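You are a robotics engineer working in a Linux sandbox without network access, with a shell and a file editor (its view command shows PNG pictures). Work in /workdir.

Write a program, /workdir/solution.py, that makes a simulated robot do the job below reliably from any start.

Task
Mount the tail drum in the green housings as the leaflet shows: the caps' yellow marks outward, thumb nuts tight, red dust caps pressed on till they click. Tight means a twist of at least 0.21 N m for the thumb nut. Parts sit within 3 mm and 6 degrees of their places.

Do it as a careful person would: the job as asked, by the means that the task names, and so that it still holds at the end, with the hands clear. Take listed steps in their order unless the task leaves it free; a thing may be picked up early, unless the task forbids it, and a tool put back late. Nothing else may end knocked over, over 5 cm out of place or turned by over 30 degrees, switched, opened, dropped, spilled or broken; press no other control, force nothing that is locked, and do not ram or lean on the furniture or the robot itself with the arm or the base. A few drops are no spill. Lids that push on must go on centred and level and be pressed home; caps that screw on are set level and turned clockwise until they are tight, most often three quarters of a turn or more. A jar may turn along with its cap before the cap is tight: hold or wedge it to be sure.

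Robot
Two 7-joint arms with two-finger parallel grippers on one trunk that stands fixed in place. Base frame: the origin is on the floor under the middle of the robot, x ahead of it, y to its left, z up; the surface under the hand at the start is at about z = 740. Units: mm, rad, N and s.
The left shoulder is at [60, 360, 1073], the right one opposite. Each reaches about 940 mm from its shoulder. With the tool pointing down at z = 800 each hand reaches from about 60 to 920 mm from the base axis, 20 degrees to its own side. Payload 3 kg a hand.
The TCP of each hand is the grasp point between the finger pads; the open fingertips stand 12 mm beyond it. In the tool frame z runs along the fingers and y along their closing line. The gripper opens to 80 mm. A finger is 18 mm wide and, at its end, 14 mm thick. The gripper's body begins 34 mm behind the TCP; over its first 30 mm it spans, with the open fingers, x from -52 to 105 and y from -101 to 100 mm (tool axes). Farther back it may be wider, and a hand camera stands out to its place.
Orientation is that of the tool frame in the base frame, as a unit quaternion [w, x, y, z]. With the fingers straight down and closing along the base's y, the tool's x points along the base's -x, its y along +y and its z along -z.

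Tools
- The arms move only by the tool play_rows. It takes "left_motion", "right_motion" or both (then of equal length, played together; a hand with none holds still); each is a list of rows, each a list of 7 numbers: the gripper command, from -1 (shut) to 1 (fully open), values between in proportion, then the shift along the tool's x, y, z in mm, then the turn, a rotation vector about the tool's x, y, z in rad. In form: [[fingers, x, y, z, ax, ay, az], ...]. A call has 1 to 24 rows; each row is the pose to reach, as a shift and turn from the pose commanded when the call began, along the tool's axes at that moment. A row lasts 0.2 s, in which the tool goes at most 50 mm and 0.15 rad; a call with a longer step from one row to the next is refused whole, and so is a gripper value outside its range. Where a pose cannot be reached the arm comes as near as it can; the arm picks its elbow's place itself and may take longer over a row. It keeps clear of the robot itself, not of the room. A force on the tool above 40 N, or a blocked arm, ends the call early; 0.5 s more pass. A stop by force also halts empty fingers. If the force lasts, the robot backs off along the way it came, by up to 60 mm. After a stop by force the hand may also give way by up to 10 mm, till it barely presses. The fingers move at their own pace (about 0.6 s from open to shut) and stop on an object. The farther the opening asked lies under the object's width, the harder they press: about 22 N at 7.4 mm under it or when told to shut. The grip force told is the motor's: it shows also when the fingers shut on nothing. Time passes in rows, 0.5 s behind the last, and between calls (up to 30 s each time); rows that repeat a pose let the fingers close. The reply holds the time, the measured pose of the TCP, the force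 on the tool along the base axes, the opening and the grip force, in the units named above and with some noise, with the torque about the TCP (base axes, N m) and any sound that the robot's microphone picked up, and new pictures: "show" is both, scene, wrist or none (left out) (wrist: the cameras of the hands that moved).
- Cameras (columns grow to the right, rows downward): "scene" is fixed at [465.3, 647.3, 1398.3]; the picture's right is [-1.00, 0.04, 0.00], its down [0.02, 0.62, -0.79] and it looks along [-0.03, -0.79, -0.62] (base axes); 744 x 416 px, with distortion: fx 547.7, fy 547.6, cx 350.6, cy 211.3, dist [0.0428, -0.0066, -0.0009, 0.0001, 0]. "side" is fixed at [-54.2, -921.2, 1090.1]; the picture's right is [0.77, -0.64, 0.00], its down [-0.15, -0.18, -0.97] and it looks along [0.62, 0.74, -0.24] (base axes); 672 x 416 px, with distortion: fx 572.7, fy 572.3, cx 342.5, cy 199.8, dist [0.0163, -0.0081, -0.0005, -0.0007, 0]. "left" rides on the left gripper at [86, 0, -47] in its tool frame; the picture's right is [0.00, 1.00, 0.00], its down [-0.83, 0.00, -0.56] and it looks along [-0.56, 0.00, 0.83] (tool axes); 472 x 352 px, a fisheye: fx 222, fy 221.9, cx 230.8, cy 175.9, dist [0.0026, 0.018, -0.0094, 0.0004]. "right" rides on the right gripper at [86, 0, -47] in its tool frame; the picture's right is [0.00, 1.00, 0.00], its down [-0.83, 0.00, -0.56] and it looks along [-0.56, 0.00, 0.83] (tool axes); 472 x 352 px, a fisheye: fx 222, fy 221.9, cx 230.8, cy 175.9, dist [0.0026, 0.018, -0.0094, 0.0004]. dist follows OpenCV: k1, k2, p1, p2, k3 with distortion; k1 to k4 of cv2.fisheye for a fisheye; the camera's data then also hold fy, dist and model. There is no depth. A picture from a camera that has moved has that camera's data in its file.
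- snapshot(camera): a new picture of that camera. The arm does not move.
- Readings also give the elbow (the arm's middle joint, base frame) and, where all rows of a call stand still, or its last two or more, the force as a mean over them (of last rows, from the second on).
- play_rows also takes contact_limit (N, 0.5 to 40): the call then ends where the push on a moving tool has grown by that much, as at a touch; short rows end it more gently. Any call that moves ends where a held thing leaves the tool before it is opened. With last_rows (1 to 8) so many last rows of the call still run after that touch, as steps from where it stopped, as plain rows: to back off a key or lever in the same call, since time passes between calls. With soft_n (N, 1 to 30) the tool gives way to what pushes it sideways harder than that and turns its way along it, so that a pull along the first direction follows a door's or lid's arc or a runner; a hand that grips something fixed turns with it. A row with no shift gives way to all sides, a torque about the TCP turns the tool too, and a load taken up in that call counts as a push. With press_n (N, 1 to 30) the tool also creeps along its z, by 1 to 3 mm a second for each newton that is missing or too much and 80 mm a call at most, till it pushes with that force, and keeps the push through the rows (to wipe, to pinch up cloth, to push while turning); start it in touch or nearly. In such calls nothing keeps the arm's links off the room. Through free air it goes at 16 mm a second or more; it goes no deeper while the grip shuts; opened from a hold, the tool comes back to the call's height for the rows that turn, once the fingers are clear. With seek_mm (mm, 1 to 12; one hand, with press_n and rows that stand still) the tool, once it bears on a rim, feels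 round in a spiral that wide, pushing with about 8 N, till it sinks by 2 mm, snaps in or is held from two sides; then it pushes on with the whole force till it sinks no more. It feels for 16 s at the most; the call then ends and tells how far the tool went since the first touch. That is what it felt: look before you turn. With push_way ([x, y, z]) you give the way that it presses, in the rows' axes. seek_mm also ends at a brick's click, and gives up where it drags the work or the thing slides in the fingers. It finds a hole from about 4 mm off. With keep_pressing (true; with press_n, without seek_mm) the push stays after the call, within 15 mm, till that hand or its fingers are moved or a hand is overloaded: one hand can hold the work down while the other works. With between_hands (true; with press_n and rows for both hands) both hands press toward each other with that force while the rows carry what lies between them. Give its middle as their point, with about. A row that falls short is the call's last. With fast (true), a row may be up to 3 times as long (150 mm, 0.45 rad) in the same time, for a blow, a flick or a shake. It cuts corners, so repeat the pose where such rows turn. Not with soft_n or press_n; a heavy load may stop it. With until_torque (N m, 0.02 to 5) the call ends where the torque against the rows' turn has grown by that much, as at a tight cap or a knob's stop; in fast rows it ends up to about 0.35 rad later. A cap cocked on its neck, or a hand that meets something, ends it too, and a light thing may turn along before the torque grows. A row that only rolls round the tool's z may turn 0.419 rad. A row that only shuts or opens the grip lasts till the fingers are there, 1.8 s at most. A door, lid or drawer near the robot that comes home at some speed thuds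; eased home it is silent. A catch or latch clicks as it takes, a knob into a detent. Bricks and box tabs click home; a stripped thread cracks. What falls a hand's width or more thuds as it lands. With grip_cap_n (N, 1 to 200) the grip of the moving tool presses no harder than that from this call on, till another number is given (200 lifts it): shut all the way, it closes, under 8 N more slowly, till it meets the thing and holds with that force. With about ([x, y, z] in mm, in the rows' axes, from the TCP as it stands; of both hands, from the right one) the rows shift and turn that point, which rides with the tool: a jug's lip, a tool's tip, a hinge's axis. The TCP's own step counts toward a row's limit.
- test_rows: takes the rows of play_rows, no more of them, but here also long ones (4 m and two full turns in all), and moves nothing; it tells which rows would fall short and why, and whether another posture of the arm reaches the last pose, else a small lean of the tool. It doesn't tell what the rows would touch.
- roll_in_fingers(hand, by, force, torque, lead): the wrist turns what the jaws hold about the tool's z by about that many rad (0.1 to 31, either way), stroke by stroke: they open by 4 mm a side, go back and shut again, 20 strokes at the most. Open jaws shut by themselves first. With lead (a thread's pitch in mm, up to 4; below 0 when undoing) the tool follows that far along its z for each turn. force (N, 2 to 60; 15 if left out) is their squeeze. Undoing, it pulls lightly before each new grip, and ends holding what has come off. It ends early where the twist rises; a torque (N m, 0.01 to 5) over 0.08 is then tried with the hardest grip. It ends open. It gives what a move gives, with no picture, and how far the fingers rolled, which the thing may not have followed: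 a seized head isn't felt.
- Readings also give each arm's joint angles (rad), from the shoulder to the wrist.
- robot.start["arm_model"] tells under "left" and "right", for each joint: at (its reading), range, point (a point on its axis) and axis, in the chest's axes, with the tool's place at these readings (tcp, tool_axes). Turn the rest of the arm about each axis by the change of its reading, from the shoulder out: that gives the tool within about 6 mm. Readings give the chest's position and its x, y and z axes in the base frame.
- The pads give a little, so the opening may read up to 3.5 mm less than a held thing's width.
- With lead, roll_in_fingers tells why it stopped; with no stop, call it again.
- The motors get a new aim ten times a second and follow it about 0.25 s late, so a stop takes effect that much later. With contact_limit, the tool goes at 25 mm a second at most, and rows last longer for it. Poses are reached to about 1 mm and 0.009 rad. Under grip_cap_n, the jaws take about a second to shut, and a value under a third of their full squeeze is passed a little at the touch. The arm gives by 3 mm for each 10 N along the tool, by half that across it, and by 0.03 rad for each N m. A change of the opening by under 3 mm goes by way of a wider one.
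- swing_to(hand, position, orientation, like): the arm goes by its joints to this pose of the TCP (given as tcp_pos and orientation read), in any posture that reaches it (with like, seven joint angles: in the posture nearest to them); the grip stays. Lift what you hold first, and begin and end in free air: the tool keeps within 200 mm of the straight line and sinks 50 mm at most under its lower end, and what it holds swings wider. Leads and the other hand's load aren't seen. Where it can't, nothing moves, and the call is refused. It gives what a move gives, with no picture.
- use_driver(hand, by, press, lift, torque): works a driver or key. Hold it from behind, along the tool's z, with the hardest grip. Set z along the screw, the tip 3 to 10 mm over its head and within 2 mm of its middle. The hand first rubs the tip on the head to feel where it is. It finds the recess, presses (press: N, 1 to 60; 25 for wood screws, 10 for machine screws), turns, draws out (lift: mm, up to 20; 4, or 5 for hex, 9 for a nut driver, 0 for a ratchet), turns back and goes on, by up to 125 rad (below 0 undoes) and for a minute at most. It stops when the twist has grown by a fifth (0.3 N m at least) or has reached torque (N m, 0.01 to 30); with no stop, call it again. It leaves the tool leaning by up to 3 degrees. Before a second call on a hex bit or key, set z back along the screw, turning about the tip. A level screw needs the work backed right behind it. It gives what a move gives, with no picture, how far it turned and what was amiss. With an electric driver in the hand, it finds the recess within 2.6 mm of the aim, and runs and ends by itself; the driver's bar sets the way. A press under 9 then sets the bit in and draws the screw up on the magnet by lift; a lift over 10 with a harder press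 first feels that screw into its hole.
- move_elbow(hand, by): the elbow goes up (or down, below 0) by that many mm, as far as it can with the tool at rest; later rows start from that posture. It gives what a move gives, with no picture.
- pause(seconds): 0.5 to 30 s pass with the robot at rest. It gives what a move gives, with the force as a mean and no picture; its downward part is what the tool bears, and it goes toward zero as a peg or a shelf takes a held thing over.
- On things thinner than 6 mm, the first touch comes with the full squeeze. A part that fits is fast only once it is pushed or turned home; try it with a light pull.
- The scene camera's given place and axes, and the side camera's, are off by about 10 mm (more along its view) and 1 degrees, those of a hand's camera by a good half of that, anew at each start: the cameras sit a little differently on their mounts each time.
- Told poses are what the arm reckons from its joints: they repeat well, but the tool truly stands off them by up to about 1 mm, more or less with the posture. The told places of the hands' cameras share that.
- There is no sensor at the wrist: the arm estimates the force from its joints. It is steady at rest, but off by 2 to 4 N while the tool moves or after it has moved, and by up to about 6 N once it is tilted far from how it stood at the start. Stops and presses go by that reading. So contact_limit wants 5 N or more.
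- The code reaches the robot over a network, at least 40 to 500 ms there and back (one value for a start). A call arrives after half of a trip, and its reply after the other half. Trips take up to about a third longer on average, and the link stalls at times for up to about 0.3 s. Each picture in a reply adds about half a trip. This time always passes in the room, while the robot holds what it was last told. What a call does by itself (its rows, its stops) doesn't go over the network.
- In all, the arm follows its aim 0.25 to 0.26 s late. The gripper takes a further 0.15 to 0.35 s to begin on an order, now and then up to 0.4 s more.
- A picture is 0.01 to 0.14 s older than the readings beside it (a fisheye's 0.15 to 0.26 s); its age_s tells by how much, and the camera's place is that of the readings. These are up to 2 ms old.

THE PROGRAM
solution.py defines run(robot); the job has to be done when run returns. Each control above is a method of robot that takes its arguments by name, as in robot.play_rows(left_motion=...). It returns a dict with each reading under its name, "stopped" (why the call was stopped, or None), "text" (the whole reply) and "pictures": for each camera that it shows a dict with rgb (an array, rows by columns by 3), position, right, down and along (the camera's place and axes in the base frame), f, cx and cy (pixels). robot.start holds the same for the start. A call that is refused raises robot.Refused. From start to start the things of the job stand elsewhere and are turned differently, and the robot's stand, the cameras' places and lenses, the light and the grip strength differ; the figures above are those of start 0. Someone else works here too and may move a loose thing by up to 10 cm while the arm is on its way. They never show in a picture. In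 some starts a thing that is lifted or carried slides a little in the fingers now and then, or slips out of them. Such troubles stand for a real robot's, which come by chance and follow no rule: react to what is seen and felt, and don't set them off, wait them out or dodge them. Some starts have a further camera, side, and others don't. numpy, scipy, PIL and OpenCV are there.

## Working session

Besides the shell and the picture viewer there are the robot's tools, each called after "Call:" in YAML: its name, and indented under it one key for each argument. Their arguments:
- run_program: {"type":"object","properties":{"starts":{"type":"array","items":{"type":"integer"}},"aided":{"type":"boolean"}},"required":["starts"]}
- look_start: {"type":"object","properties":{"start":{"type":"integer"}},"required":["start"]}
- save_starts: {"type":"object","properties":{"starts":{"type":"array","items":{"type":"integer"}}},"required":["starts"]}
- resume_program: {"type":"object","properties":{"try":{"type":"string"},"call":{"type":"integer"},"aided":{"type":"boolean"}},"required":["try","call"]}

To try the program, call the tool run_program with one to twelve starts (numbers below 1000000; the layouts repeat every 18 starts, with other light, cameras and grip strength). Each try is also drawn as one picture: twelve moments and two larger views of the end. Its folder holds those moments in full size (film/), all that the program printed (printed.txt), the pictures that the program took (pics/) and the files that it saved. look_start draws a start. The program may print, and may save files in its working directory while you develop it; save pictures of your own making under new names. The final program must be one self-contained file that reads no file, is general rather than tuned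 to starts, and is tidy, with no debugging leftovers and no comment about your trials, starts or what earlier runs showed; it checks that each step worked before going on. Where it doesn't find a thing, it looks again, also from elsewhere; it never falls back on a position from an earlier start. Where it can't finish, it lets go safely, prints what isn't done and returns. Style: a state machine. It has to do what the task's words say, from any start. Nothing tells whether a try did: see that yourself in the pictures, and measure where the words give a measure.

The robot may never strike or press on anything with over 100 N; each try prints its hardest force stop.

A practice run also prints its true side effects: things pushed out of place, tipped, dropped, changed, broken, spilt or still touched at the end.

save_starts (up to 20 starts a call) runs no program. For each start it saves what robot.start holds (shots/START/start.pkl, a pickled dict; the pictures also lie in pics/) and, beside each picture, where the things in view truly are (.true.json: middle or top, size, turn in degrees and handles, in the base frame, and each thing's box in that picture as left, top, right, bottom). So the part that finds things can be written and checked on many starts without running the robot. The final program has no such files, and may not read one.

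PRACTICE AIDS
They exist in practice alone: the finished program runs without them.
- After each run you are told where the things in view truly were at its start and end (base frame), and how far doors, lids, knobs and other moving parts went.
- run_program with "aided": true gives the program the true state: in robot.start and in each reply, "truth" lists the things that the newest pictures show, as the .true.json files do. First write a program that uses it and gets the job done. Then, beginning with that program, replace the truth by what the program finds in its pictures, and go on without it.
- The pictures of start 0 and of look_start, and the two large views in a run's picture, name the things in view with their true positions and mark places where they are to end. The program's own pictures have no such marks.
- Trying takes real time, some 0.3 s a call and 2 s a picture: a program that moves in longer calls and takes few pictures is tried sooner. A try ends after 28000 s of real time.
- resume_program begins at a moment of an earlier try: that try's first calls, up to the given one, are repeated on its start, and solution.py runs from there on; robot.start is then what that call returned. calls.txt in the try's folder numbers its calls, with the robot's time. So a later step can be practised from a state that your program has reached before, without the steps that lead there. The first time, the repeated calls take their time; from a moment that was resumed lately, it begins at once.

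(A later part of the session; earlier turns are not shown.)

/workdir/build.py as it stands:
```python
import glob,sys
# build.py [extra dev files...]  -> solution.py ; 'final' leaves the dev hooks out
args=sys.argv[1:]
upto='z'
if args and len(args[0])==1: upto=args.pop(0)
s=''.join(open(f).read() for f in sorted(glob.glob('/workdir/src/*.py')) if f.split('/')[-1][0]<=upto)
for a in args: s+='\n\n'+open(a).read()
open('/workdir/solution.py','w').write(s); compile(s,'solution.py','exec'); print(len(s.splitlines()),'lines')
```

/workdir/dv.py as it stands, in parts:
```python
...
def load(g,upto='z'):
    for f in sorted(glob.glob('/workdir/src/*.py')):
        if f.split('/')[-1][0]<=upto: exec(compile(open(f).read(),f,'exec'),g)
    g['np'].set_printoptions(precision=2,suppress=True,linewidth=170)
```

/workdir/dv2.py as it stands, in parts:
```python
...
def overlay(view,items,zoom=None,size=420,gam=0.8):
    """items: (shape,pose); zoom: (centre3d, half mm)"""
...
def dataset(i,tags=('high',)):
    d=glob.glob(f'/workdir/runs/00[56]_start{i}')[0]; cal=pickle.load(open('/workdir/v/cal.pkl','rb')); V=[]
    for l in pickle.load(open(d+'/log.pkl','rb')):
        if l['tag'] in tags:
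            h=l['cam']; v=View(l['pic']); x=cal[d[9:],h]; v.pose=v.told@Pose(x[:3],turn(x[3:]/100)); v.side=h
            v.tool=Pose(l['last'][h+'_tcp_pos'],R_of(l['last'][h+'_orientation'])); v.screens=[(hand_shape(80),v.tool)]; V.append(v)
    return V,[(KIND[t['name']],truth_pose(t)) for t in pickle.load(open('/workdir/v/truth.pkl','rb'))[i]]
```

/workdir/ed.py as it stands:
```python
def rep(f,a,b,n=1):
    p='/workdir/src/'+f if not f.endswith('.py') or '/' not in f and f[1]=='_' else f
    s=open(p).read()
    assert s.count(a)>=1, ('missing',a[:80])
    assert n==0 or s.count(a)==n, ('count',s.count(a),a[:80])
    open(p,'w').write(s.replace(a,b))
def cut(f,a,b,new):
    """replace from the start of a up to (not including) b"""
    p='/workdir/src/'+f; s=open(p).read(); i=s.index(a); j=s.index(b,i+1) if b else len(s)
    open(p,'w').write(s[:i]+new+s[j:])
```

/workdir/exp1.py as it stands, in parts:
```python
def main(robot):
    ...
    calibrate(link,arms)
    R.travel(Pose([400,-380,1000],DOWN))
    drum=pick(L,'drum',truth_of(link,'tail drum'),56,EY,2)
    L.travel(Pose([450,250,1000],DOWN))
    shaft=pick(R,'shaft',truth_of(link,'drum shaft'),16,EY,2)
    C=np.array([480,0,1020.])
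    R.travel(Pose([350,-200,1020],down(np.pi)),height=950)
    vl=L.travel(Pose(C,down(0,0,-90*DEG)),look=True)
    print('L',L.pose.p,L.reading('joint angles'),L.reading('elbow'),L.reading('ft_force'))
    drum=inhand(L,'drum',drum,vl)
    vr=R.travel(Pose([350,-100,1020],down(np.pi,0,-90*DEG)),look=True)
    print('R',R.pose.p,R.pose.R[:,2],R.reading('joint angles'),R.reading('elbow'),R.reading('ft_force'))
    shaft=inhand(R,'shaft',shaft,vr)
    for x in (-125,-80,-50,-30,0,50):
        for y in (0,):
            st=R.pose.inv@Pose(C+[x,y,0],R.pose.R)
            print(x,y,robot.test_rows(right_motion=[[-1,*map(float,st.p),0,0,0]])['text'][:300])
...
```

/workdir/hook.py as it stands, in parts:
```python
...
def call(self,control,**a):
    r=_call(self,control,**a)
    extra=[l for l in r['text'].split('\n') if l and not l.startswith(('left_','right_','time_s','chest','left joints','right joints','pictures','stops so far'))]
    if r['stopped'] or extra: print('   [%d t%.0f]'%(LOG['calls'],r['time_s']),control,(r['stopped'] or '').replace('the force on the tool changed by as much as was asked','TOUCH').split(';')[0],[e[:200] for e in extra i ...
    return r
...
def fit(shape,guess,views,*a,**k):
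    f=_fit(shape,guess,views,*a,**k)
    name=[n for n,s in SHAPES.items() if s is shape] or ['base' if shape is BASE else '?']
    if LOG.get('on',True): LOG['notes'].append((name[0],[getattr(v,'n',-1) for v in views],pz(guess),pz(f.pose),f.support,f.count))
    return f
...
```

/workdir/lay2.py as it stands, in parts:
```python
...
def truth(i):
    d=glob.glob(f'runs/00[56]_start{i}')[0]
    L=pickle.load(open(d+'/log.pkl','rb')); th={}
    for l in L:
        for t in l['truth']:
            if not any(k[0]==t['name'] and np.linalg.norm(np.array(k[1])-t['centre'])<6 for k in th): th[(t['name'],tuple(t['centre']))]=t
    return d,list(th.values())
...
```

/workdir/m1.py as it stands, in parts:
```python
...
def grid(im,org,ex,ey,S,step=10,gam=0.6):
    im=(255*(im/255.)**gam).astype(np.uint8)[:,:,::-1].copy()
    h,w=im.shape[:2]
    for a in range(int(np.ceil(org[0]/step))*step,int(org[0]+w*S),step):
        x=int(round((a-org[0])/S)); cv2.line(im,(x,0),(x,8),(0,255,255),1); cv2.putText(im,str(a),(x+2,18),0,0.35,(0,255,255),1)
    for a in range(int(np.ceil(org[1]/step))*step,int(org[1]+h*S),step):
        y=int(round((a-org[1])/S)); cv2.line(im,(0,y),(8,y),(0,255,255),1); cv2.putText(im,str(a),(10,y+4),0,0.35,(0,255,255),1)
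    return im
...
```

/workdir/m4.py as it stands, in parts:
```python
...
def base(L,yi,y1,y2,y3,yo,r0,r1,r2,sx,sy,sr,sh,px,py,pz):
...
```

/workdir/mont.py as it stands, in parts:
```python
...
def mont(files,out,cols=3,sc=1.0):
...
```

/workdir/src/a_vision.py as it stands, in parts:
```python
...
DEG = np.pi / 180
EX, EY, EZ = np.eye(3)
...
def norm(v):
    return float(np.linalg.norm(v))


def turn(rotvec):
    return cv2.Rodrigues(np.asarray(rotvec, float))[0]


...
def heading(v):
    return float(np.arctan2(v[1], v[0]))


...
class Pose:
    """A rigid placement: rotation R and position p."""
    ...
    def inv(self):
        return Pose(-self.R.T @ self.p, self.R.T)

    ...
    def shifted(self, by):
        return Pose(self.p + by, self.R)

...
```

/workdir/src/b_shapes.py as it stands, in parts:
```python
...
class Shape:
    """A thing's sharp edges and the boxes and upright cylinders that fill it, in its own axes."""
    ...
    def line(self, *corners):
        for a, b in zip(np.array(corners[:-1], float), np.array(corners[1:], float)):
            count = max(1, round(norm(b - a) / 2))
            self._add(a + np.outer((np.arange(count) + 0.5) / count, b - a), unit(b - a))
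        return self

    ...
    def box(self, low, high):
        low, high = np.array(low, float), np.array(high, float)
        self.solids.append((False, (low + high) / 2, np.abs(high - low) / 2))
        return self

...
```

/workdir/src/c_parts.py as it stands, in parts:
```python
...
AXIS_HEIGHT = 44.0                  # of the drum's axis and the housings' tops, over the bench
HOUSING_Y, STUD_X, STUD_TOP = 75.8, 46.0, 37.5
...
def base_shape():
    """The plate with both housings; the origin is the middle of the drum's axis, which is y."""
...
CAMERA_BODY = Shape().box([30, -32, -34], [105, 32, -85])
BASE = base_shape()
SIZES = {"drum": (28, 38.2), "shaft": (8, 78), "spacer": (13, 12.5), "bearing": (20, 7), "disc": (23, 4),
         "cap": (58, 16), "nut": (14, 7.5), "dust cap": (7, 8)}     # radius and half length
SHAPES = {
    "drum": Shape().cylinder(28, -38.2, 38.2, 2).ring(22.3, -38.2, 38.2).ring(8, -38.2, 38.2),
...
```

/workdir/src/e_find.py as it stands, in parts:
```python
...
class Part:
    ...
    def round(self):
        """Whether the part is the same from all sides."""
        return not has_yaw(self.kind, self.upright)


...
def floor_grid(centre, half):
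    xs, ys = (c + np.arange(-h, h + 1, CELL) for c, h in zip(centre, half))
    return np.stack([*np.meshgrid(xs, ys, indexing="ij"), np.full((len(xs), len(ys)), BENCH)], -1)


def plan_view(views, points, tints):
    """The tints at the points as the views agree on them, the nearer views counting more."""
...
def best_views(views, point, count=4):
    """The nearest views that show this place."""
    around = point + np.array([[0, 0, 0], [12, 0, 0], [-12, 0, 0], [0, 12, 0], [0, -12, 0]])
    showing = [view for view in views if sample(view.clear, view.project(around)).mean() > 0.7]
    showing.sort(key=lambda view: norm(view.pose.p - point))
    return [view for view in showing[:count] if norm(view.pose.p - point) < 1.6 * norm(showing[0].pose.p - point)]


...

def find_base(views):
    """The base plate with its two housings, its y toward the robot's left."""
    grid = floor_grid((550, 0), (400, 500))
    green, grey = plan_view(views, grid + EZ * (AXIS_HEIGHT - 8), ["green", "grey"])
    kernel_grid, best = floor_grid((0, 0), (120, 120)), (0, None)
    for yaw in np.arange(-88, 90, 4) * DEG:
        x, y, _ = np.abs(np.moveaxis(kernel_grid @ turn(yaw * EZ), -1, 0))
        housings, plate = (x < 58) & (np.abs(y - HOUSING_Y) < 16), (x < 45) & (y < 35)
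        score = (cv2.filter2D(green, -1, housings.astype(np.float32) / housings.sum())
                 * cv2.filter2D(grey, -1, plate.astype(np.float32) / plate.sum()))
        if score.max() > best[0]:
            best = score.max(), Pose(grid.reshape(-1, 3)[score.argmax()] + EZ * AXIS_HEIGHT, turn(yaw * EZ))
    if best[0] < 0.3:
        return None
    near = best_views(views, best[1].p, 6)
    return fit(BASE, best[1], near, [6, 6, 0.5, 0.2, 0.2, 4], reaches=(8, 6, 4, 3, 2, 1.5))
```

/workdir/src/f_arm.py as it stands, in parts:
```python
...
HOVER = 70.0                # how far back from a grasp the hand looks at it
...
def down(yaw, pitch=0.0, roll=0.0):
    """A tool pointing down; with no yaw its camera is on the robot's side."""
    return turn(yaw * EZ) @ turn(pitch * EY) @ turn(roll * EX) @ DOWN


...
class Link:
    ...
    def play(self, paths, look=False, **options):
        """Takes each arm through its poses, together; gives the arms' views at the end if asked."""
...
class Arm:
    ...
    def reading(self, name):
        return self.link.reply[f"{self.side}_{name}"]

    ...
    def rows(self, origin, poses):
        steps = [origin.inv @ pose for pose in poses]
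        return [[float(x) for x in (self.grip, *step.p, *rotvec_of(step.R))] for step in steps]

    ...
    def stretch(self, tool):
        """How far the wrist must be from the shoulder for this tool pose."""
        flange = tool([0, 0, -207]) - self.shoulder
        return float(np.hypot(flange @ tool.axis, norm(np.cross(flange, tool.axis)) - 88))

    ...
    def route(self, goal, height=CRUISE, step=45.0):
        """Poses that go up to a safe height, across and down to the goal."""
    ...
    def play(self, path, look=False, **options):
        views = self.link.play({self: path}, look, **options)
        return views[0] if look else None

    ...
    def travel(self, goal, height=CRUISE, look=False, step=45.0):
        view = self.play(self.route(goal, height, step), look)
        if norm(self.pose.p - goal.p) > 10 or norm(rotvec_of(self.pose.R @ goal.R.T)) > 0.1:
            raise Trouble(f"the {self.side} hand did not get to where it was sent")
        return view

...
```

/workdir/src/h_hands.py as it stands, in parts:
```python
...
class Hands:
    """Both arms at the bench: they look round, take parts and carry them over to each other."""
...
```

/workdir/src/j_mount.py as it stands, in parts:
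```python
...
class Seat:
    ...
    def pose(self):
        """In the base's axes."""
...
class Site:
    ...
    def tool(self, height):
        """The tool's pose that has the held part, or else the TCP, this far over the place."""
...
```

```bash
cd /workdir; grep -v -E '^\s+(hold|near|aim|base|truth)|^SCAN' runs/021_start3/printed.txt | cut -c1-330 | head -48; echo ======; grep -v -E '^\s+(hold|near|aim|base|truth)|^SCAN' runs/021_start15/printed.txt | cut -c1-330 | head -40
```

```text
STATE SURVEY t0 call 0
calib [array([14.56,  5.22,  3.82]), array([ 3.62, -1.04,  2.79])]
stock [509.96  70.89 784.2 ] drum(558,420,768)0.67 shaft(318,9,768)0.59 spacer(621,291,753)0.66 spacer(734,-202,752)0.57 bearing(419,-166,759)0.46 bearing(471,337,747)0.31 disc(438,263,779)0.66 disc(331,-277,779)0.65 cap(538,-212,739)0.66 cap(513,299,740)0.61 nut(337,274,747)0.72 nut(440,-235,747)0.67 nut(640,162,747)0.66 nut(63
STATE DRUM t40 call 14
pick left spacer cost 0.3 True [621.39 293.36 753.23] moved [-0.42  1.36 -0.  ] merit 0.36 w 25.4 [-1.03 -0.    3.77] t59
FERRY put down spacer [ 490.42 -161.09  752.61]
   [30 t81] play_rows stopped in row 12 (left hand): TOUCH []
pick left bearing cost 6.4 True [473.25 338.56 747.07] moved [1.45 0.73 0.02] merit 0.36 w 39.4 [-3.13  0.   10.5 ] t84
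FERRY put down bearing [ 633.28 -136.29  748.83]
pick left drum cost 3.2 True [557.71 422.08 767.98] moved [-0.5   2.   -0.13] merit 0.65 w 55.4 [-0.68 -0.    2.19] t113
STATE SHAFT t118 call 47
pick right shaft cost 0.0 True [320.29  11.12 767.9 ] moved [ 1.59  1.29 -0.13] merit 0.62 w 15.4 [0.51 0.   1.44] t131
STATE RINGS t156 call 63
pick right spacer cost 0.5 True [ 491.42 -158.46  752.74] moved [1.   2.63 0.13] merit 0.39 w 25.1 [0.63 0.   2.02] t176
   rings {('spacer', 1): 51.5}
STATE RINGS t196 call 86
   [91 t204] play_rows stopped in row 5 (right hand): TOUCH []
pick right spacer cost 1.1 False [ 735.02 -202.6   753.09] moved [ 0.14 -0.4   0.17] merit 0.61 w 35.1 None t205
   [95 t209] play_rows stopped in row 6 (right hand): TOUCH []
pick right spacer cost 4.1 False [ 734.84 -202.93  753.2 ] moved [-0.18 -0.33  0.11] merit 0.59 w 35.1 None t211
   [99 t216] play_rows stopped in row 8 (right hand): TOUCH []
pick right spacer cost 7.1 False [ 734.67 -202.63  753.33] moved [-0.17  0.3   0.13] merit 0.62 w 35.1 None t217
   [103 t223] play_rows stopped in row 11 (right hand): TOUCH []
pick right spacer cost 10.1 True [ 734.83 -202.45  753.43] moved [0.16 0.18 0.1 ] merit 0.61 w 24.8 [ 0.39 -0.    2.37] t226
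   rings {('spacer', 1): 51.5, ('spacer', -1): -51.7}
STATE RINGS t246 call 116
pick right bearing cost 0.0 True [ 420.64 -165.29  759.9 ] moved [0.88 0.82 0.  ] merit 0.51 w 39.2 [0.82 0.   0.13] t260
MISS bearing 1
   rings {('spacer', 1): 51.5, ('spacer', -1): -51.7}
STATE RINGS t381 call 216
   rings {('spacer', 1): 51.5, ('spacer', -1): -51.7, ('bearing', -1): -74.5}
STATE RINGS t495 call 306
   [315 t510] play_rows  ['the right forearm leant on something, up to 5 N']
   [316 t513] play_rows  ['the right forearm leant on something, up to 5 N']
AGAIN bearing [ 633.28 -136.29  748.83] -> (array([ 637.37, -136.28,  747.  ]), array([-0., -0.,  1.]), 0.72)
pick right bearing cost 1.1 False [ 637.37 -136.28  747.  ] moved [ 4.09  0.   -1.83] merit 0.72 w 49.1 None t515
   [319 t520] play_rows  ['the right forearm leant on something, up to 7 N']
pick right bearing cost 1.1 True [ 637.13 -136.64  747.07] moved [-0.24 -0.36  0.08] merit 0.73 w 39.4 [-4.34  0.   10.56] t526
   [323 t531] play_rows  ['right hand out of reach, approached as far as the arm can: row 24 (row 24: the arm is stretched; short by 2.0 mm and 0.07 rad)']
   [324 t532] play_rows  ['right hand out of reach, approached as far as the arm can: row 3 (row 3: the arm would meet the other arm; short by 5.0 mm and 0.122 rad)', 'the right forearm leant on something, up to 12 N']
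TROUBLE While putting on the spacers and bearings: the right hand did not get to where it was sent. t532 call 324 views 198
STATE RECOVER t532 call 324
   [325 t538] play_rows  ['the right forearm leant on something, up to 12 N']
stock [510.08  71.35 784.23] disc(438,263,779)0.66 disc(331,-277,779)0.65 cap(538,-212,739)0.66 cap(513,299,740)0.61 nut(337,274,747)0.72 nut(440,-235,747)0.67 nut(640,162,747)0.66 nut(639,49,747)0.62 dust cap(459,215,748)0.65
STATE RINGS t549 call 331
   [340 t567] play_rows  ['right hand out of reach, approached as far as the arm can: row 15 (row 15: the arm is stretched; short by 7.0 mm and 0.105 rad)']
TROUBLE While putting on the spacers and bearings: the right hand did not get to where it was sent. t567 call 340 views 206
STATE RECOVER t567 call 340
======
STATE SURVEY t0 call 0
calib [array([-1.9 , -4.45, -4.91]), array([ 1.29,  0.66, -2.21])]
stock [508.36  69.86 784.15] drum(549,321,767)0.68 shaft(334,-3,767)0.56 spacer(281,303,753)0.59 spacer(457,-296,752)0.59 bearing(460,-172,759)0.48 bearing(479,290,759)0.40 disc(349,-255,779)0.71 disc(369,252,779)0.63 cap(572,230,740)0.57 cap(620,-237,740)0.54 nut(338,466,747)0.71 nut(444,264,747)0.63 nut(508,-101,747)0.61 nut(6
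STATE DRUM t40 call 14
   [16 t54] play_rows  ['left hand out of reach, approached as far as the arm can: row 4 (row 4: joint 2, 4 at its end (1 is at the shoulder); short by 21.0 mm and 0.035 rad)']
TROUBLE While taking up the drum: the left hand did not get to where it was sent. t54 call 16 views 27
STATE RECOVER t54 call 16
stock [508.37  70.25 784.23] drum(549,321,767)0.63 shaft(334,-3,767)0.57 spacer(281,303,753)0.60 spacer(457,-296,753)0.58 bearing(480,290,759)0.45 bearing(460,-172,759)0.41 disc(370,252,779)0.64 disc(350,-255,779)0.57 cap(572,231,740)0.57 cap(620,-237,740)0.54 nut(338,466,747)0.68 nut(444,264,747)0.66 nut(508,-102,747)0.62 nut(6
STATE DRUM t63 call 20
   [22 t75] play_rows  ['left hand out of reach, approached as far as the arm can: row 5 (row 5: joint 2, 4 at its end (1 is at the shoulder); short by 20.0 mm and 0.035 rad)']
TROUBLE While taking up the drum: the left hand did not get to where it was sent. t75 call 22 views 36
STATE RECOVER t75 call 22
stock [508.51  69.76 784.21] drum(549,320,768)0.65 shaft(335,-3,768)0.52 spacer(281,303,753)0.60 spacer(457,-296,752)0.55 bearing(460,-172,759)0.54 bearing(479,290,759)0.42 disc(349,-255,779)0.67 disc(370,251,779)0.60 cap(572,230,740)0.56 cap(619,-237,739)0.53 nut(338,466,747)0.64 nut(444,264,747)0.62 nut(508,-102,747)0.60 nut(6
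STATE DRUM t85 call 26
pick left bearing cost 1.4 True [480.22 290.03 759.8 ] moved [ 1.17 -0.04 -0.13] merit 0.48 w 39.2 [ 1.36 -0.    0.1 ] t108
FERRY put down bearing [ 500.89 -246.77  760.26]
pick left drum cost 0.0 True [550.35 320.86 767.89] moved [ 0.61 -0.07 -0.13] merit 0.62 w 55.4 [1.11 0.   1.55] t133
STATE SHAFT t140 call 46
pick right shaft cost 0.0 True [335.28  -2.82 767.97] moved [ 0.04  0.6  -0.13] merit 0.61 w 15.1 [ 1.22 -0.    1.89] t153
STATE RINGS t177 call 62
pick right spacer cost 1.6 True [ 457.68 -296.25  752.97] moved [-0.14  0.3   0.  ] merit 0.51 w 24.8 [ 0.2  -0.    6.71] t198
   rings {('spacer', 1): 52.0}
STATE RINGS t217 call 84
   [86 t222] play_rows  ['left hand out of reach, approached as far as the arm can: row 19 (row 19: joint 1 at its end (1 is at the shoulder); short by 19.0 mm and 0.0 rad)']
   [87 t226] play_rows  ['right hand out of reach, approached as far as the arm can: row 17 (row 17: the arm would meet the other arm; short by 6.0 mm and 0.017 rad)']
TROUBLE While putting on the spacers and bearings: the right hand did not get to where it was sent. t227 call 88 views 69
STATE RECOVER t227 call 88
stock [508.29  70.42 784.14] disc(349,-255,779)0.67 disc(370,251,779)0.60 cap(572,230,740)0.56 cap(619,-237,739)0.53 nut(338,466,747)0.64 nut(444,264,747)0.62 nut(508,-102,747)0.60 nut(612,-145,747)0.54 dust cap(408,-37,748)0.63 dust cap(533,428,747)0.61 spacer(282,304,752)0.53 bearing(497,-244,759)0.48 bearing(459,-172,760)0.46
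STATE RINGS t242 call 93
   [95 t247] play_rows  ['left hand out of reach, approached as far as the arm can: row 1 (row 1: joint 1 at its end (1 is at the shoulder); short by 20.0 mm and 0.0 rad)']
   [96 t252] play_rows  ['right hand out of reach, approached as far as the arm can: row 19 (row 19: the arm would meet the other arm; short by 19.0 mm and 0.105 rad)']
TROUBLE While putting on the spacers and bearings: the right hand did not get to where it was sent. t253 call 97 views 75
STATE RECOVER t253 call 97
stock [508.55  70.45 784.13] disc(349,-255,779)0.67 disc(370,251,779)0.60 cap(572,230,740)0.56 cap(619,-237,739)0.53 nut(338,466,747)0.64 nut(444,264,747)0.62 nut(508,-102,747)0.60 nut(612,-145,747)0.54 dust cap(408,-37,748)0.63 dust cap(533,428,747)0.61 spacer(281,304,752)0.50 bearing(497,-244,759)0.47 bearing(460,-173,759)0.43
STATE RINGS t268 call 103
   [105 t273] play_rows  ['left hand out of reach, approached as far as the arm can: row 1 (row 1: joint 1 at its end (1 is at the shoulder); short by 20.0 mm and 0.0 rad)']
   [106 t276] play_rows  ['right hand out of reach, approached as far as the arm can: row 12 (row 12: the arm would meet the other arm; short by 38.0 mm and 0.087 rad)']
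TROUBLE While putting on the spacers and bearings: the right hand did not get to where it was sent. t276 call 106 views 81
STATE RECOVER t276 call 106
stock [508.36  71.06 784.16] disc(349,-255,779)0.67 disc(370,251,779)0.60 cap(572,230,740)0.56 cap(619,-237,739)0.53 nut(338,466,747)0.64 nut(444,264,747)0.62 nut(508,-102,747)0.60 nut(612,-145,747)0.54 dust cap(408,-37,748)0.63 dust cap(533,428,747)0.61 spacer(281,305,752)0.54 bearing(460,-172,759)0.52 bearing(497,-243,759)0.43
```

```bash
cd /workdir; python - <<'E'
import pickle,numpy as np
np.set_printoptions(precision=3,suppress=True,linewidth=170)
s=pickle.load(open('shots/15/start.pkl','rb'))
m=s['arm_model']['left']
print(m.keys() if isinstance(m,dict) else type(m))
for j in m['joints']: print(j)
print(m['tcp'],m['tool_axes']); print(s['chest position'])
T=pickle.load(open('v/truth.pkl','rb'))
for i in range(18):
    out=[]
    for t in T[i]:
        c=t['centre']; r=min(np.hypot(c[0]-60,c[1]-360),np.hypot(c[0]-60,c[1]+360))
        if r<320: out.append('%s(%d,%d)r%d'%(t['name'].split()[-1],c[0],c[1],r))
    print(i,*out)
E
grep -rn "test_rows" *.py | head -3
```

```text
dict_keys(['at', 'range', 'point', 'axis', 'slides', 'tcp', 'tool_axes'])
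exp1.py:21:            print(x,y,robot.test_rows(right_motion=[[-1,*map(float,st.p),0,0,0]])['text'][:300])Traceback (most recent call last):
  File "<stdin>", line 6, in <module>
KeyError: 'joints'
```

```bash
cd /workdir; python - <<'E'
import pickle,numpy as np
np.set_printoptions(precision=3,suppress=True,linewidth=170)
s=pickle.load(open('shots/15/start.pkl','rb'))
m=s['arm_model']['left']
for k,v in m.items(): print(k,np.array(v).tolist())
T=pickle.load(open('v/truth.pkl','rb'))
for i in range(18):
    out=[]
    for t in T[i]:
        c=t['centre']; r=min(np.hypot(c[0]-60,c[1]-360),np.hypot(c[0]-60,c[1]+360))
        if r<310: out.append('%s(%d,%d)r%d'%(t['name'].split()[-1],c[0],c[1],r))
    print(i,*out)
E
grep -h -m4 -E "^[0-9]+ -?[0-9]+ " runs/*/printed.txt | cut -c1-250 | head -8
```

```text
at [0.20577, -0.05882, 0.07871, 2.32687, 0.00541, 0.87406, 0.28135]
range [[-2.86234, 2.86234], [-1.72788, 1.72788], [-2.86234, 2.86234], [0.10472, 3.03687], [-2.86234, 2.86234], [-0.57596, 3.12414], [-3.64774, 2.07694]]
point [[60.0, 360.0, 0.0], [60.0, 360.0, 0.0], [41.8, 363.8, 315.5], [120.9, 340.7, 320.3], [454.5, 244.0, 136.9], [454.5, 244.0, 136.9], [539.0, 219.7, 29.8]]
axis [[0.0, 0.0, -1.0], [0.2043, 0.9789, 0.0], [0.0575, -0.012, -0.9983], [0.2805, 0.9598, 0.0046], [-0.7365, 0.2122, 0.6423], [0.2772, 0.9608, 0.0005], [0.0006, -0.0007, 1.0]]
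slides [False, False, False, False, False, False, False]
tcp [538.9, 219.8, -70.2]
tool_axes [[-1.0, -0.0004, 0.0006], [-0.0004, 1.0, 0.0007], [-0.0006, 0.0007, -1.0]]
0
1
2 spacer(362,353)r302
3 disc(330,-279)r281 nut(337,273)r290
4 spacer(357,-353)r297 nut(336,-245)r299
5 bearing(354,-386)r295 nut(347,377)r287
6 cap(279,357)r219 disc(334,-269)r288
7 bearing(336,273)r289 bearing(340,-362)r280 cap(345,-267)r299
8
9 bearing(359,343)r299 disc(354,-371)r294 cap(333,256)r292
10 disc(354,-294)r301 nut(347,335)r288
11 bearing(285,-482)r255 disc(355,-442)r306 nut(289,-327)r231
12 spacer(344,341)r284 disc(341,-335)r282 nut(283,180)r286 nut(264,-171)r278
13
14 disc(350,-349)r290 nut(329,303)r274 nut(337,-418)r283 nut(281,-254)r245
15 spacer(283,304)r229 disc(351,-256)r309 nut(339,467)r298
16 spacer(343,376)r283
17
0 0 every row is in reach
50 0 every row is in reach
```

```bash
cd /workdir; cat > exp6.py <<'E'
def main(robot):
    H=Hands(robot); L,R=H.arms
    H.link.play({a:a.route(a.home) for a in H.arms})
    print([a.reading('joint angles') for a in H.arms])
    def test(arm,tool,tag):
        path=arm.route(tool@Pose(-HOVER*EZ),step=150); path=path[::-1][::-(-len(path)//22)][::-1]+[tool]
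        r=robot.test_rows(**{arm.side+'_motion':arm.rows(arm.pose,path)})
        print(tag,'n',len(path),'stretch %d %d'%(arm.stretch(tool),arm.stretch(tool@Pose(-HOVER*EZ))),'|',r['text'][:330].replace('\n',' / '))
        return r
    for x in (280,300,320,340):
        for yaw in (0,-90):
            r=test(L,Pose([x,357,760],down(yaw*DEG)),(x,yaw))
    print({k:v for k,v in r.items() if k not in('text','pictures')}.keys())
    for p in (-15,15,25): test(L,Pose([280,357,768],down(0,p*DEG)),('pitch',p))
    L.travel(L.home.shifted(260*EY))
    for yaw in (0,90,150): test(R,Pose([280,357,768],down(yaw*DEG)),('right',yaw))
    L.travel(L.home)
    for x in (330,310,295,280):
        try: L.travel(Pose([x,357,830],down(-0.5)))
        except Trouble as t: print(t)
        print(x,L.pose.p,L.reading('joint angles'))
    L.travel(L.home); print(L.reading('joint angles'))
E
python build.py hook.py dev.py exp6.py
```

```text
2155 lines
```

Call:
run_program:
  starts: [6]

```text
start 6: the program ran to its end; ended at 16 s after 22 calls; force stops 0; side effects: none; picture: runs/022_start6/film.png
truly, at the start (base frame, mm): tail drum middle [638.0, 287.0, 768.0], turned -80.0 degrees; drum shaft middle [363.0, 57.0, 768.0], turned -84.0 degrees; brass spacer middle [433.0, 223.0, 753.0], turned -154.0 degrees; ball bearing middle [556.0, 449.0, 760.0], turned 40.0 degrees; end disc middle [376.0, 331.0, 780.0], turned -91.0 degrees; housing cap middle [279.0, 357.0, 763.0], turned -180.0 degrees; brass spacer middle [310.0, -111.0, 753.0], turned 147.0 degrees; ball bearing middle [270.0, -9.0, 760.0], turned 65.0 degrees; end disc middle [334.0, -269.0, 780.0], turned -112.0 degrees; housing cap middle [469.0, -163.0, 763.0], turned -1.0 degrees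; dust cap middle [484.0, 250.0, 748.0], turned 7.0 degrees; thumb nut middle [484.0, 290.0, 747.0], turned -169.0 degrees; thumb nut middle [636.0, 76.0, 747.0], turned 29.0 degrees; dust cap middle [623.0, -75.0, 748.0], turned -4.0 degrees; thumb nut middle [531.0, -157.0, 747.0], turned -7.0 degrees; thumb nut middle [622.0, 24.0, 747.0], turned 99.0 degrees
truly, at the end (base frame, mm): tail drum middle [638.0, 287.0, 768.0], turned -80.0 degrees; drum shaft middle [363.0, 57.0, 768.0], turned -84.0 degrees; brass spacer middle [433.0, 223.0, 753.0], turned -154.0 degrees; ball bearing middle [556.0, 449.0, 760.0], turned 40.0 degrees; end disc middle [376.0, 331.0, 780.0], turned -91.0 degrees; housing cap middle [279.0, 357.0, 763.0], turned -180.0 degrees; brass spacer middle [310.0, -111.0, 753.0], turned 147.0 degrees; ball bearing middle [270.0, -9.0, 760.0], turned 65.0 degrees; end disc middle [334.0, -269.0, 780.0], turned -112.0 degrees; housing cap middle [469.0, -163.0, 763.0], turned -1.0 degrees; dust cap middle [484.0, 250.0, 748.0], turned 7.0 degrees; thumb nut middle [484.0, 290.0, 747.0], turned -169.0 degrees; thumb nut middle [636.0, 76.0, 747.0], turned 29.0 degrees; dust cap middle [623.0, -75.0, 748.0], turned -4.0 degrees; thumb nut middle [531.0, -157.0, 747.0], turned -7.0 degrees; thumb nut middle [622.0, 24.0, 747.0], turned 99.0 degrees
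```

```bash
cd /workdir; cut -c1-420 runs/022_start6/printed.txt | head -40
```

```text
[[-0.099, -0.834, -0.239, 2.939, -0.209, 1.03, -0.501], [0.11, -0.885, -0.463, 2.925, -0.398, 1.084, -0.351]]
(280, 0) n 5 stretch 169 136 | left hand would fall short: row 2, 3, 4, 5 (row 2: the arm would meet the robot's body; short by 17.0 mm and 0.035 rad; another posture of the arm reaches the last pose)
(280, -90) n 11 stretch 169 136 | left hand would fall short: row 6, 7, 8, 9, 10, 11 (row 6: joint 2, 4 at its end (1 is at the shoulder); short by 5.0 mm and 0.035 rad; another posture of the arm reaches the last pose)
(300, 0) n 5 stretch 185 156 | left hand would fall short: row 3, 4, 5 (row 3: joint 2, 4 at its end (1 is at the shoulder); short by 24.0 mm and 0.052 rad; another posture of the arm reaches the last pose)
(300, -90) n 11 stretch 185 156 | left hand would fall short: row 8, 9, 10, 11 (row 8: joint 2, 4 at its end (1 is at the shoulder); short by 9.0 mm and 0.07 rad; another posture of the arm reaches the last pose)
(320, 0) n 5 stretch 202 175 | every row is in reach
(320, -90) n 11 stretch 202 175 | every row is in reach
(340, 0) n 5 stretch 219 195 | every row is in reach
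(340, -90) n 11 stretch 219 195 | every row is in reach
dict_keys(['stopped', 'every row is in reach'])
('pitch', -15) n 7 stretch 151 87 | left hand would fall short: row 2, 3, 4, 5, 6, 7 (row 2: joint 4 at its end (1 is at the shoulder); short by 9.0 mm and 0.017 rad; no clear posture reaches the last pose from here; it does with the tool turned by [-0.175, 0.192, -0.052] rad about the base axes)
('pitch', 15) n 7 stretch 205 207 | every row is in reach
('pitch', 25) n 8 stretch 241 257 | every row is in reach
('right', 0) n 8 stretch 669 662 | every row is in reach
('right', 90) n 11 stretch 669 662 | every row is in reach
('right', 150) n 19 stretch 669 662 | every row is in reach
330 [330.4 355.5 830.8] [-1.077, -0.661, 1.529, 2.995, 1.344, 0.682, -1.337]
   [19 t12] play_rows  ['left hand out of reach, approached as far as the arm can: row 3 (row 3: joint 4 at its end (1 is at the shoulder); short by 6.0 mm and 0.0 rad)']
the left hand did not get to where it was sent
310 [316.6 357.  909.7] [-0.951, -1.529, 1.346, 3.033, 1.344, 1.552, -1.342]
   [20 t13] play_rows  ['left hand out of reach, approached as far as the arm can: row 1 (row 1: joint 2, 4 at its end (1 is at the shoulder); short by 18.0 mm and 0.0 rad)']
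the left hand did not get to where it was sent
295 [313.6 357.4 910. ] [-0.986, -1.721, 1.396, 3.033, 1.415, 1.738, -1.374]
   [21 t14] play_rows  ['left hand out of reach, approached as far as the arm can: row 1 (row 1: joint 2, 4 at its end (1 is at the shoulder); short by 33.0 mm and 0.0 rad)']
the left hand did not get to where it was sent
280 [313.2 357.1 910.7] [-0.984, -1.719, 1.391, 3.033, 1.41, 1.74, -1.382]
[-1.379, -1.382, 0.981, 2.845, 0.949, 1.553, -1.484]
                                                                                                                                                                                                                                                                                                                                                                                                                                    
```

```bash
cd /workdir; cp -r src src_bak3; cat > e1.py <<'E'
from ed import *
# ---- leaflet
rep('c_parts.py','BASE = base_shape()\n','''BASE = base_shape()
LEAFLET = Shape().box([0, -212, 0], [120, 212, 300]).line([0, -212, 300], [0, -212, 0], [0, 212, 0], [0, 212, 300])
LEAFLET_LEAN = 28 * DEG
''')
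cut('e_find.py','def find_base(views):',None,'''def best_pattern(views, grid, yaws, pattern):
    """The score and pose at which a pattern best matches the plan view; pattern(x, y) gives tints with their areas."""
    window, best = floor_grid((0, 0), (261, 261)), (0, None)
    plans = plan_view(views, grid, [tint for tint, _ in pattern(0, 0)])
    for yaw in yaws:
        x, y, _ = np.moveaxis(window @ turn(yaw * EZ), -1, 0)
        score = np.prod([cv2.filter2D(plan, -1, area.astype(np.float32) / area.sum())
                         for plan, (_, area) in zip(plans, pattern(x, np.abs(y)))], 0)
        if score.max() > best[0]:
            best = score.max(), Pose(grid.reshape(-1, 3)[score.argmax()], turn(yaw * EZ))
    return best


def find_base(views):
    """The base plate with its two housings, its y toward the robot's left."""
    score, place = best_pattern(views, floor_grid((550, 0), (400, 500)) + EZ * (AXIS_HEIGHT - 8), np.arange(-88, 90, 4) * DEG,
                                lambda x, y: [("green", (abs(x) < 58) & (abs(y - HOUSING_Y) < 16)), ("grey", (abs(x) < 45) & (y < 35))])
    if score < 0.3:
        return None
    near = best_views(views, place.p, 6)
    return fit(BASE, place.shifted(8 * EZ), near, [6, 6, 0.5, 0.2, 0.2, 4], reaches=(8, 6, 4, 3, 2, 1.5))


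def find_leaflet(views, base):
    """The pose of the leaflet that stands behind the base, or None."""
    def foot(x, y):
        return [("grey", (abs(x - 18) < 15) & (y < 205)), ("wood", (abs(x + 18) < 15) & (y < 205)),
                ("wood", (abs(x - 12) < 12) & (abs(y - 238) < 14))]
    score, place = best_pattern(views, floor_grid(base.p[:2] + [200, 0], (160, 400)), np.arange(-30, 31, 2) * DEG, foot)
    if score < 0.15:
        return None
    return fit(LEAFLET, place @ Pose(R=turn(LEAFLET_LEAN * EY)), views, [8, 12, 0.3, 0.1, 0.5, 2], place.R,
               reaches=(8, 6, 4, 3, 2)).pose
''')
E
python e1.py; cat dv.py; cat > s2.py <<'E'
from dv import *; load(globals()); exec(open('/workdir/dv2.py').read())
import time
ims=[]
_bp=best_pattern
def best_pattern(*a):
    r=_bp(*a); print('%.2f'%r[0],end=' '); return r
for i in range(18):
    V,T=dataset(i); t=time.time(); b=find_base(V); t1=time.time()-t; l=find_leaflet(V,b.pose)
    print(i,b.pose.p.round(),'%.2f'%b.support,l.p.round(),'%.1f'%(heading(l.R[:,1])/DEG-90),'t %.1f %.1f'%(t1,time.time()-t), 'closest', sorted([(int(-(l.R[:,0]*[1,1,0]/norm(l.R[:2,0]))@(p.p-l.p)),k) for k,p in T if abs(l.inv(p.p)[1])<290])[:2])
    v=min(V,key=lambda v:norm(v.pose.p-l.p-[-150,0,250])); ims.append(overlay(v,[(LEAFLET,l)],None,240))
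mont(ims,'/workdir/v/a.png',6)
E
python s2.py
```

```text
# dev helpers
import pickle,sys,time,glob
def load(g,upto='z'):
    for f in sorted(glob.glob('/workdir/src/*.py')):
        if f.split('/')[-1][0]<=upto: exec(compile(open(f).read(),f,'exec'),g)
    g['np'].set_printoptions(precision=2,suppress=True,linewidth=170)
0.92 0.90 0 [ 560. -130.  784.] 0.51 [ 755. -112.  740.] -10.3 t 1.3 1.6 closest [(67, 'dust cap'), (161, 'nut')]
0.87 0.86 1 [710. -32. 784.] 0.65 [ 881. -103.  740.] -11.1 t 1.2 1.5 closest [(57, 'nut'), (115, 'bearing')]
0.90 0.88 2 [609.  70. 784.] 0.58 [784.  82. 740.] 4.3 t 1.2 1.5 closest [(62, 'nut'), (78, 'nut')]
0.92 0.90 3 [510.  70. 784.] 0.55 [702.  85. 740.] 1.2 t 1.3 1.6 closest [(-45, 'dust cap'), (-24, 'spacer')]
0.91 0.90 4 [559. -32. 784.] 0.59 [754. -42. 740.] 8.1 t 1.3 1.6 closest [(53, 'dust cap'), (94, 'cap')]
0.89 0.87 5 [560.  19. 784.] 0.61 [744.  -7. 740.] -3.9 t 1.3 1.6 closest [(44, 'spacer'), (46, 'nut')]
0.92 0.84 6 [508.  68. 784.] 0.52 [709. 130. 740.] -3.2 t 1.2 1.6 closest [(69, 'nut'), (74, 'dust cap')]
0.90 0.91 7 [561. -79. 784.] 0.60 [ 731. -172.  740.] -4.9 t 1.2 1.5 closest [(60, 'nut'), (112, 'spacer')]
0.89 0.91 8 [561. -32. 784.] 0.53 [ 763. -108.  740.] 6.9 t 1.2 1.5 closest [(47, 'spacer'), (84, 'dust cap')]
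0.90 0.92 9 [562. -31. 784.] 0.58 [742.  55. 740.] 1.7 t 1.3 1.6 closest [(60, 'nut'), (70, 'nut')]
0.91 0.89 10 [558.  19. 784.] 0.53 [737. -15. 740.] -4.5 t 1.3 1.6 closest [(76, 'nut'), (77, 'nut')]
0.91 0.87 11 [ 510. -131.  784.] 0.55 [692. -45. 740.] 7.5 t 1.3 1.6 closest [(54, 'spacer'), (72, 'nut')]
0.91 0.89 12 [511. -31. 784.] 0.53 [715.  -5. 740.] -3.7 t 1.3 1.7 closest [(46, 'nut'), (80, 'spacer')]
0.90 0.89 13 [609.  18. 784.] 0.52 [ 796. -100.  740.] 1.9 t 1.3 1.7 closest [(65, 'nut'), (125, 'nut')]
0.91 0.92 14 [510. -79. 784.] 0.54 [679. -71. 740.] 0.7 t 1.3 1.7 closest [(66, 'dust cap'), (148, 'cap')]
0.91 0.91 15 [508.  69. 784.] 0.56 [716. 106. 740.] -0.9 t 1.3 1.7 closest [(98, 'nut'), (144, 'cap')]
0.90 0.91 16 [560.  19. 784.] 0.56 [760.  53. 740.] 2.1 t 1.3 1.6 closest [(49, 'nut'), (51, 'dust cap')]
0.91 0.86 17 [659.  18. 784.] 0.57 [809.  17. 740.] -5.8 t 1.3 1.6 closest [(136, 'spacer'), (188, 'nut')]
```

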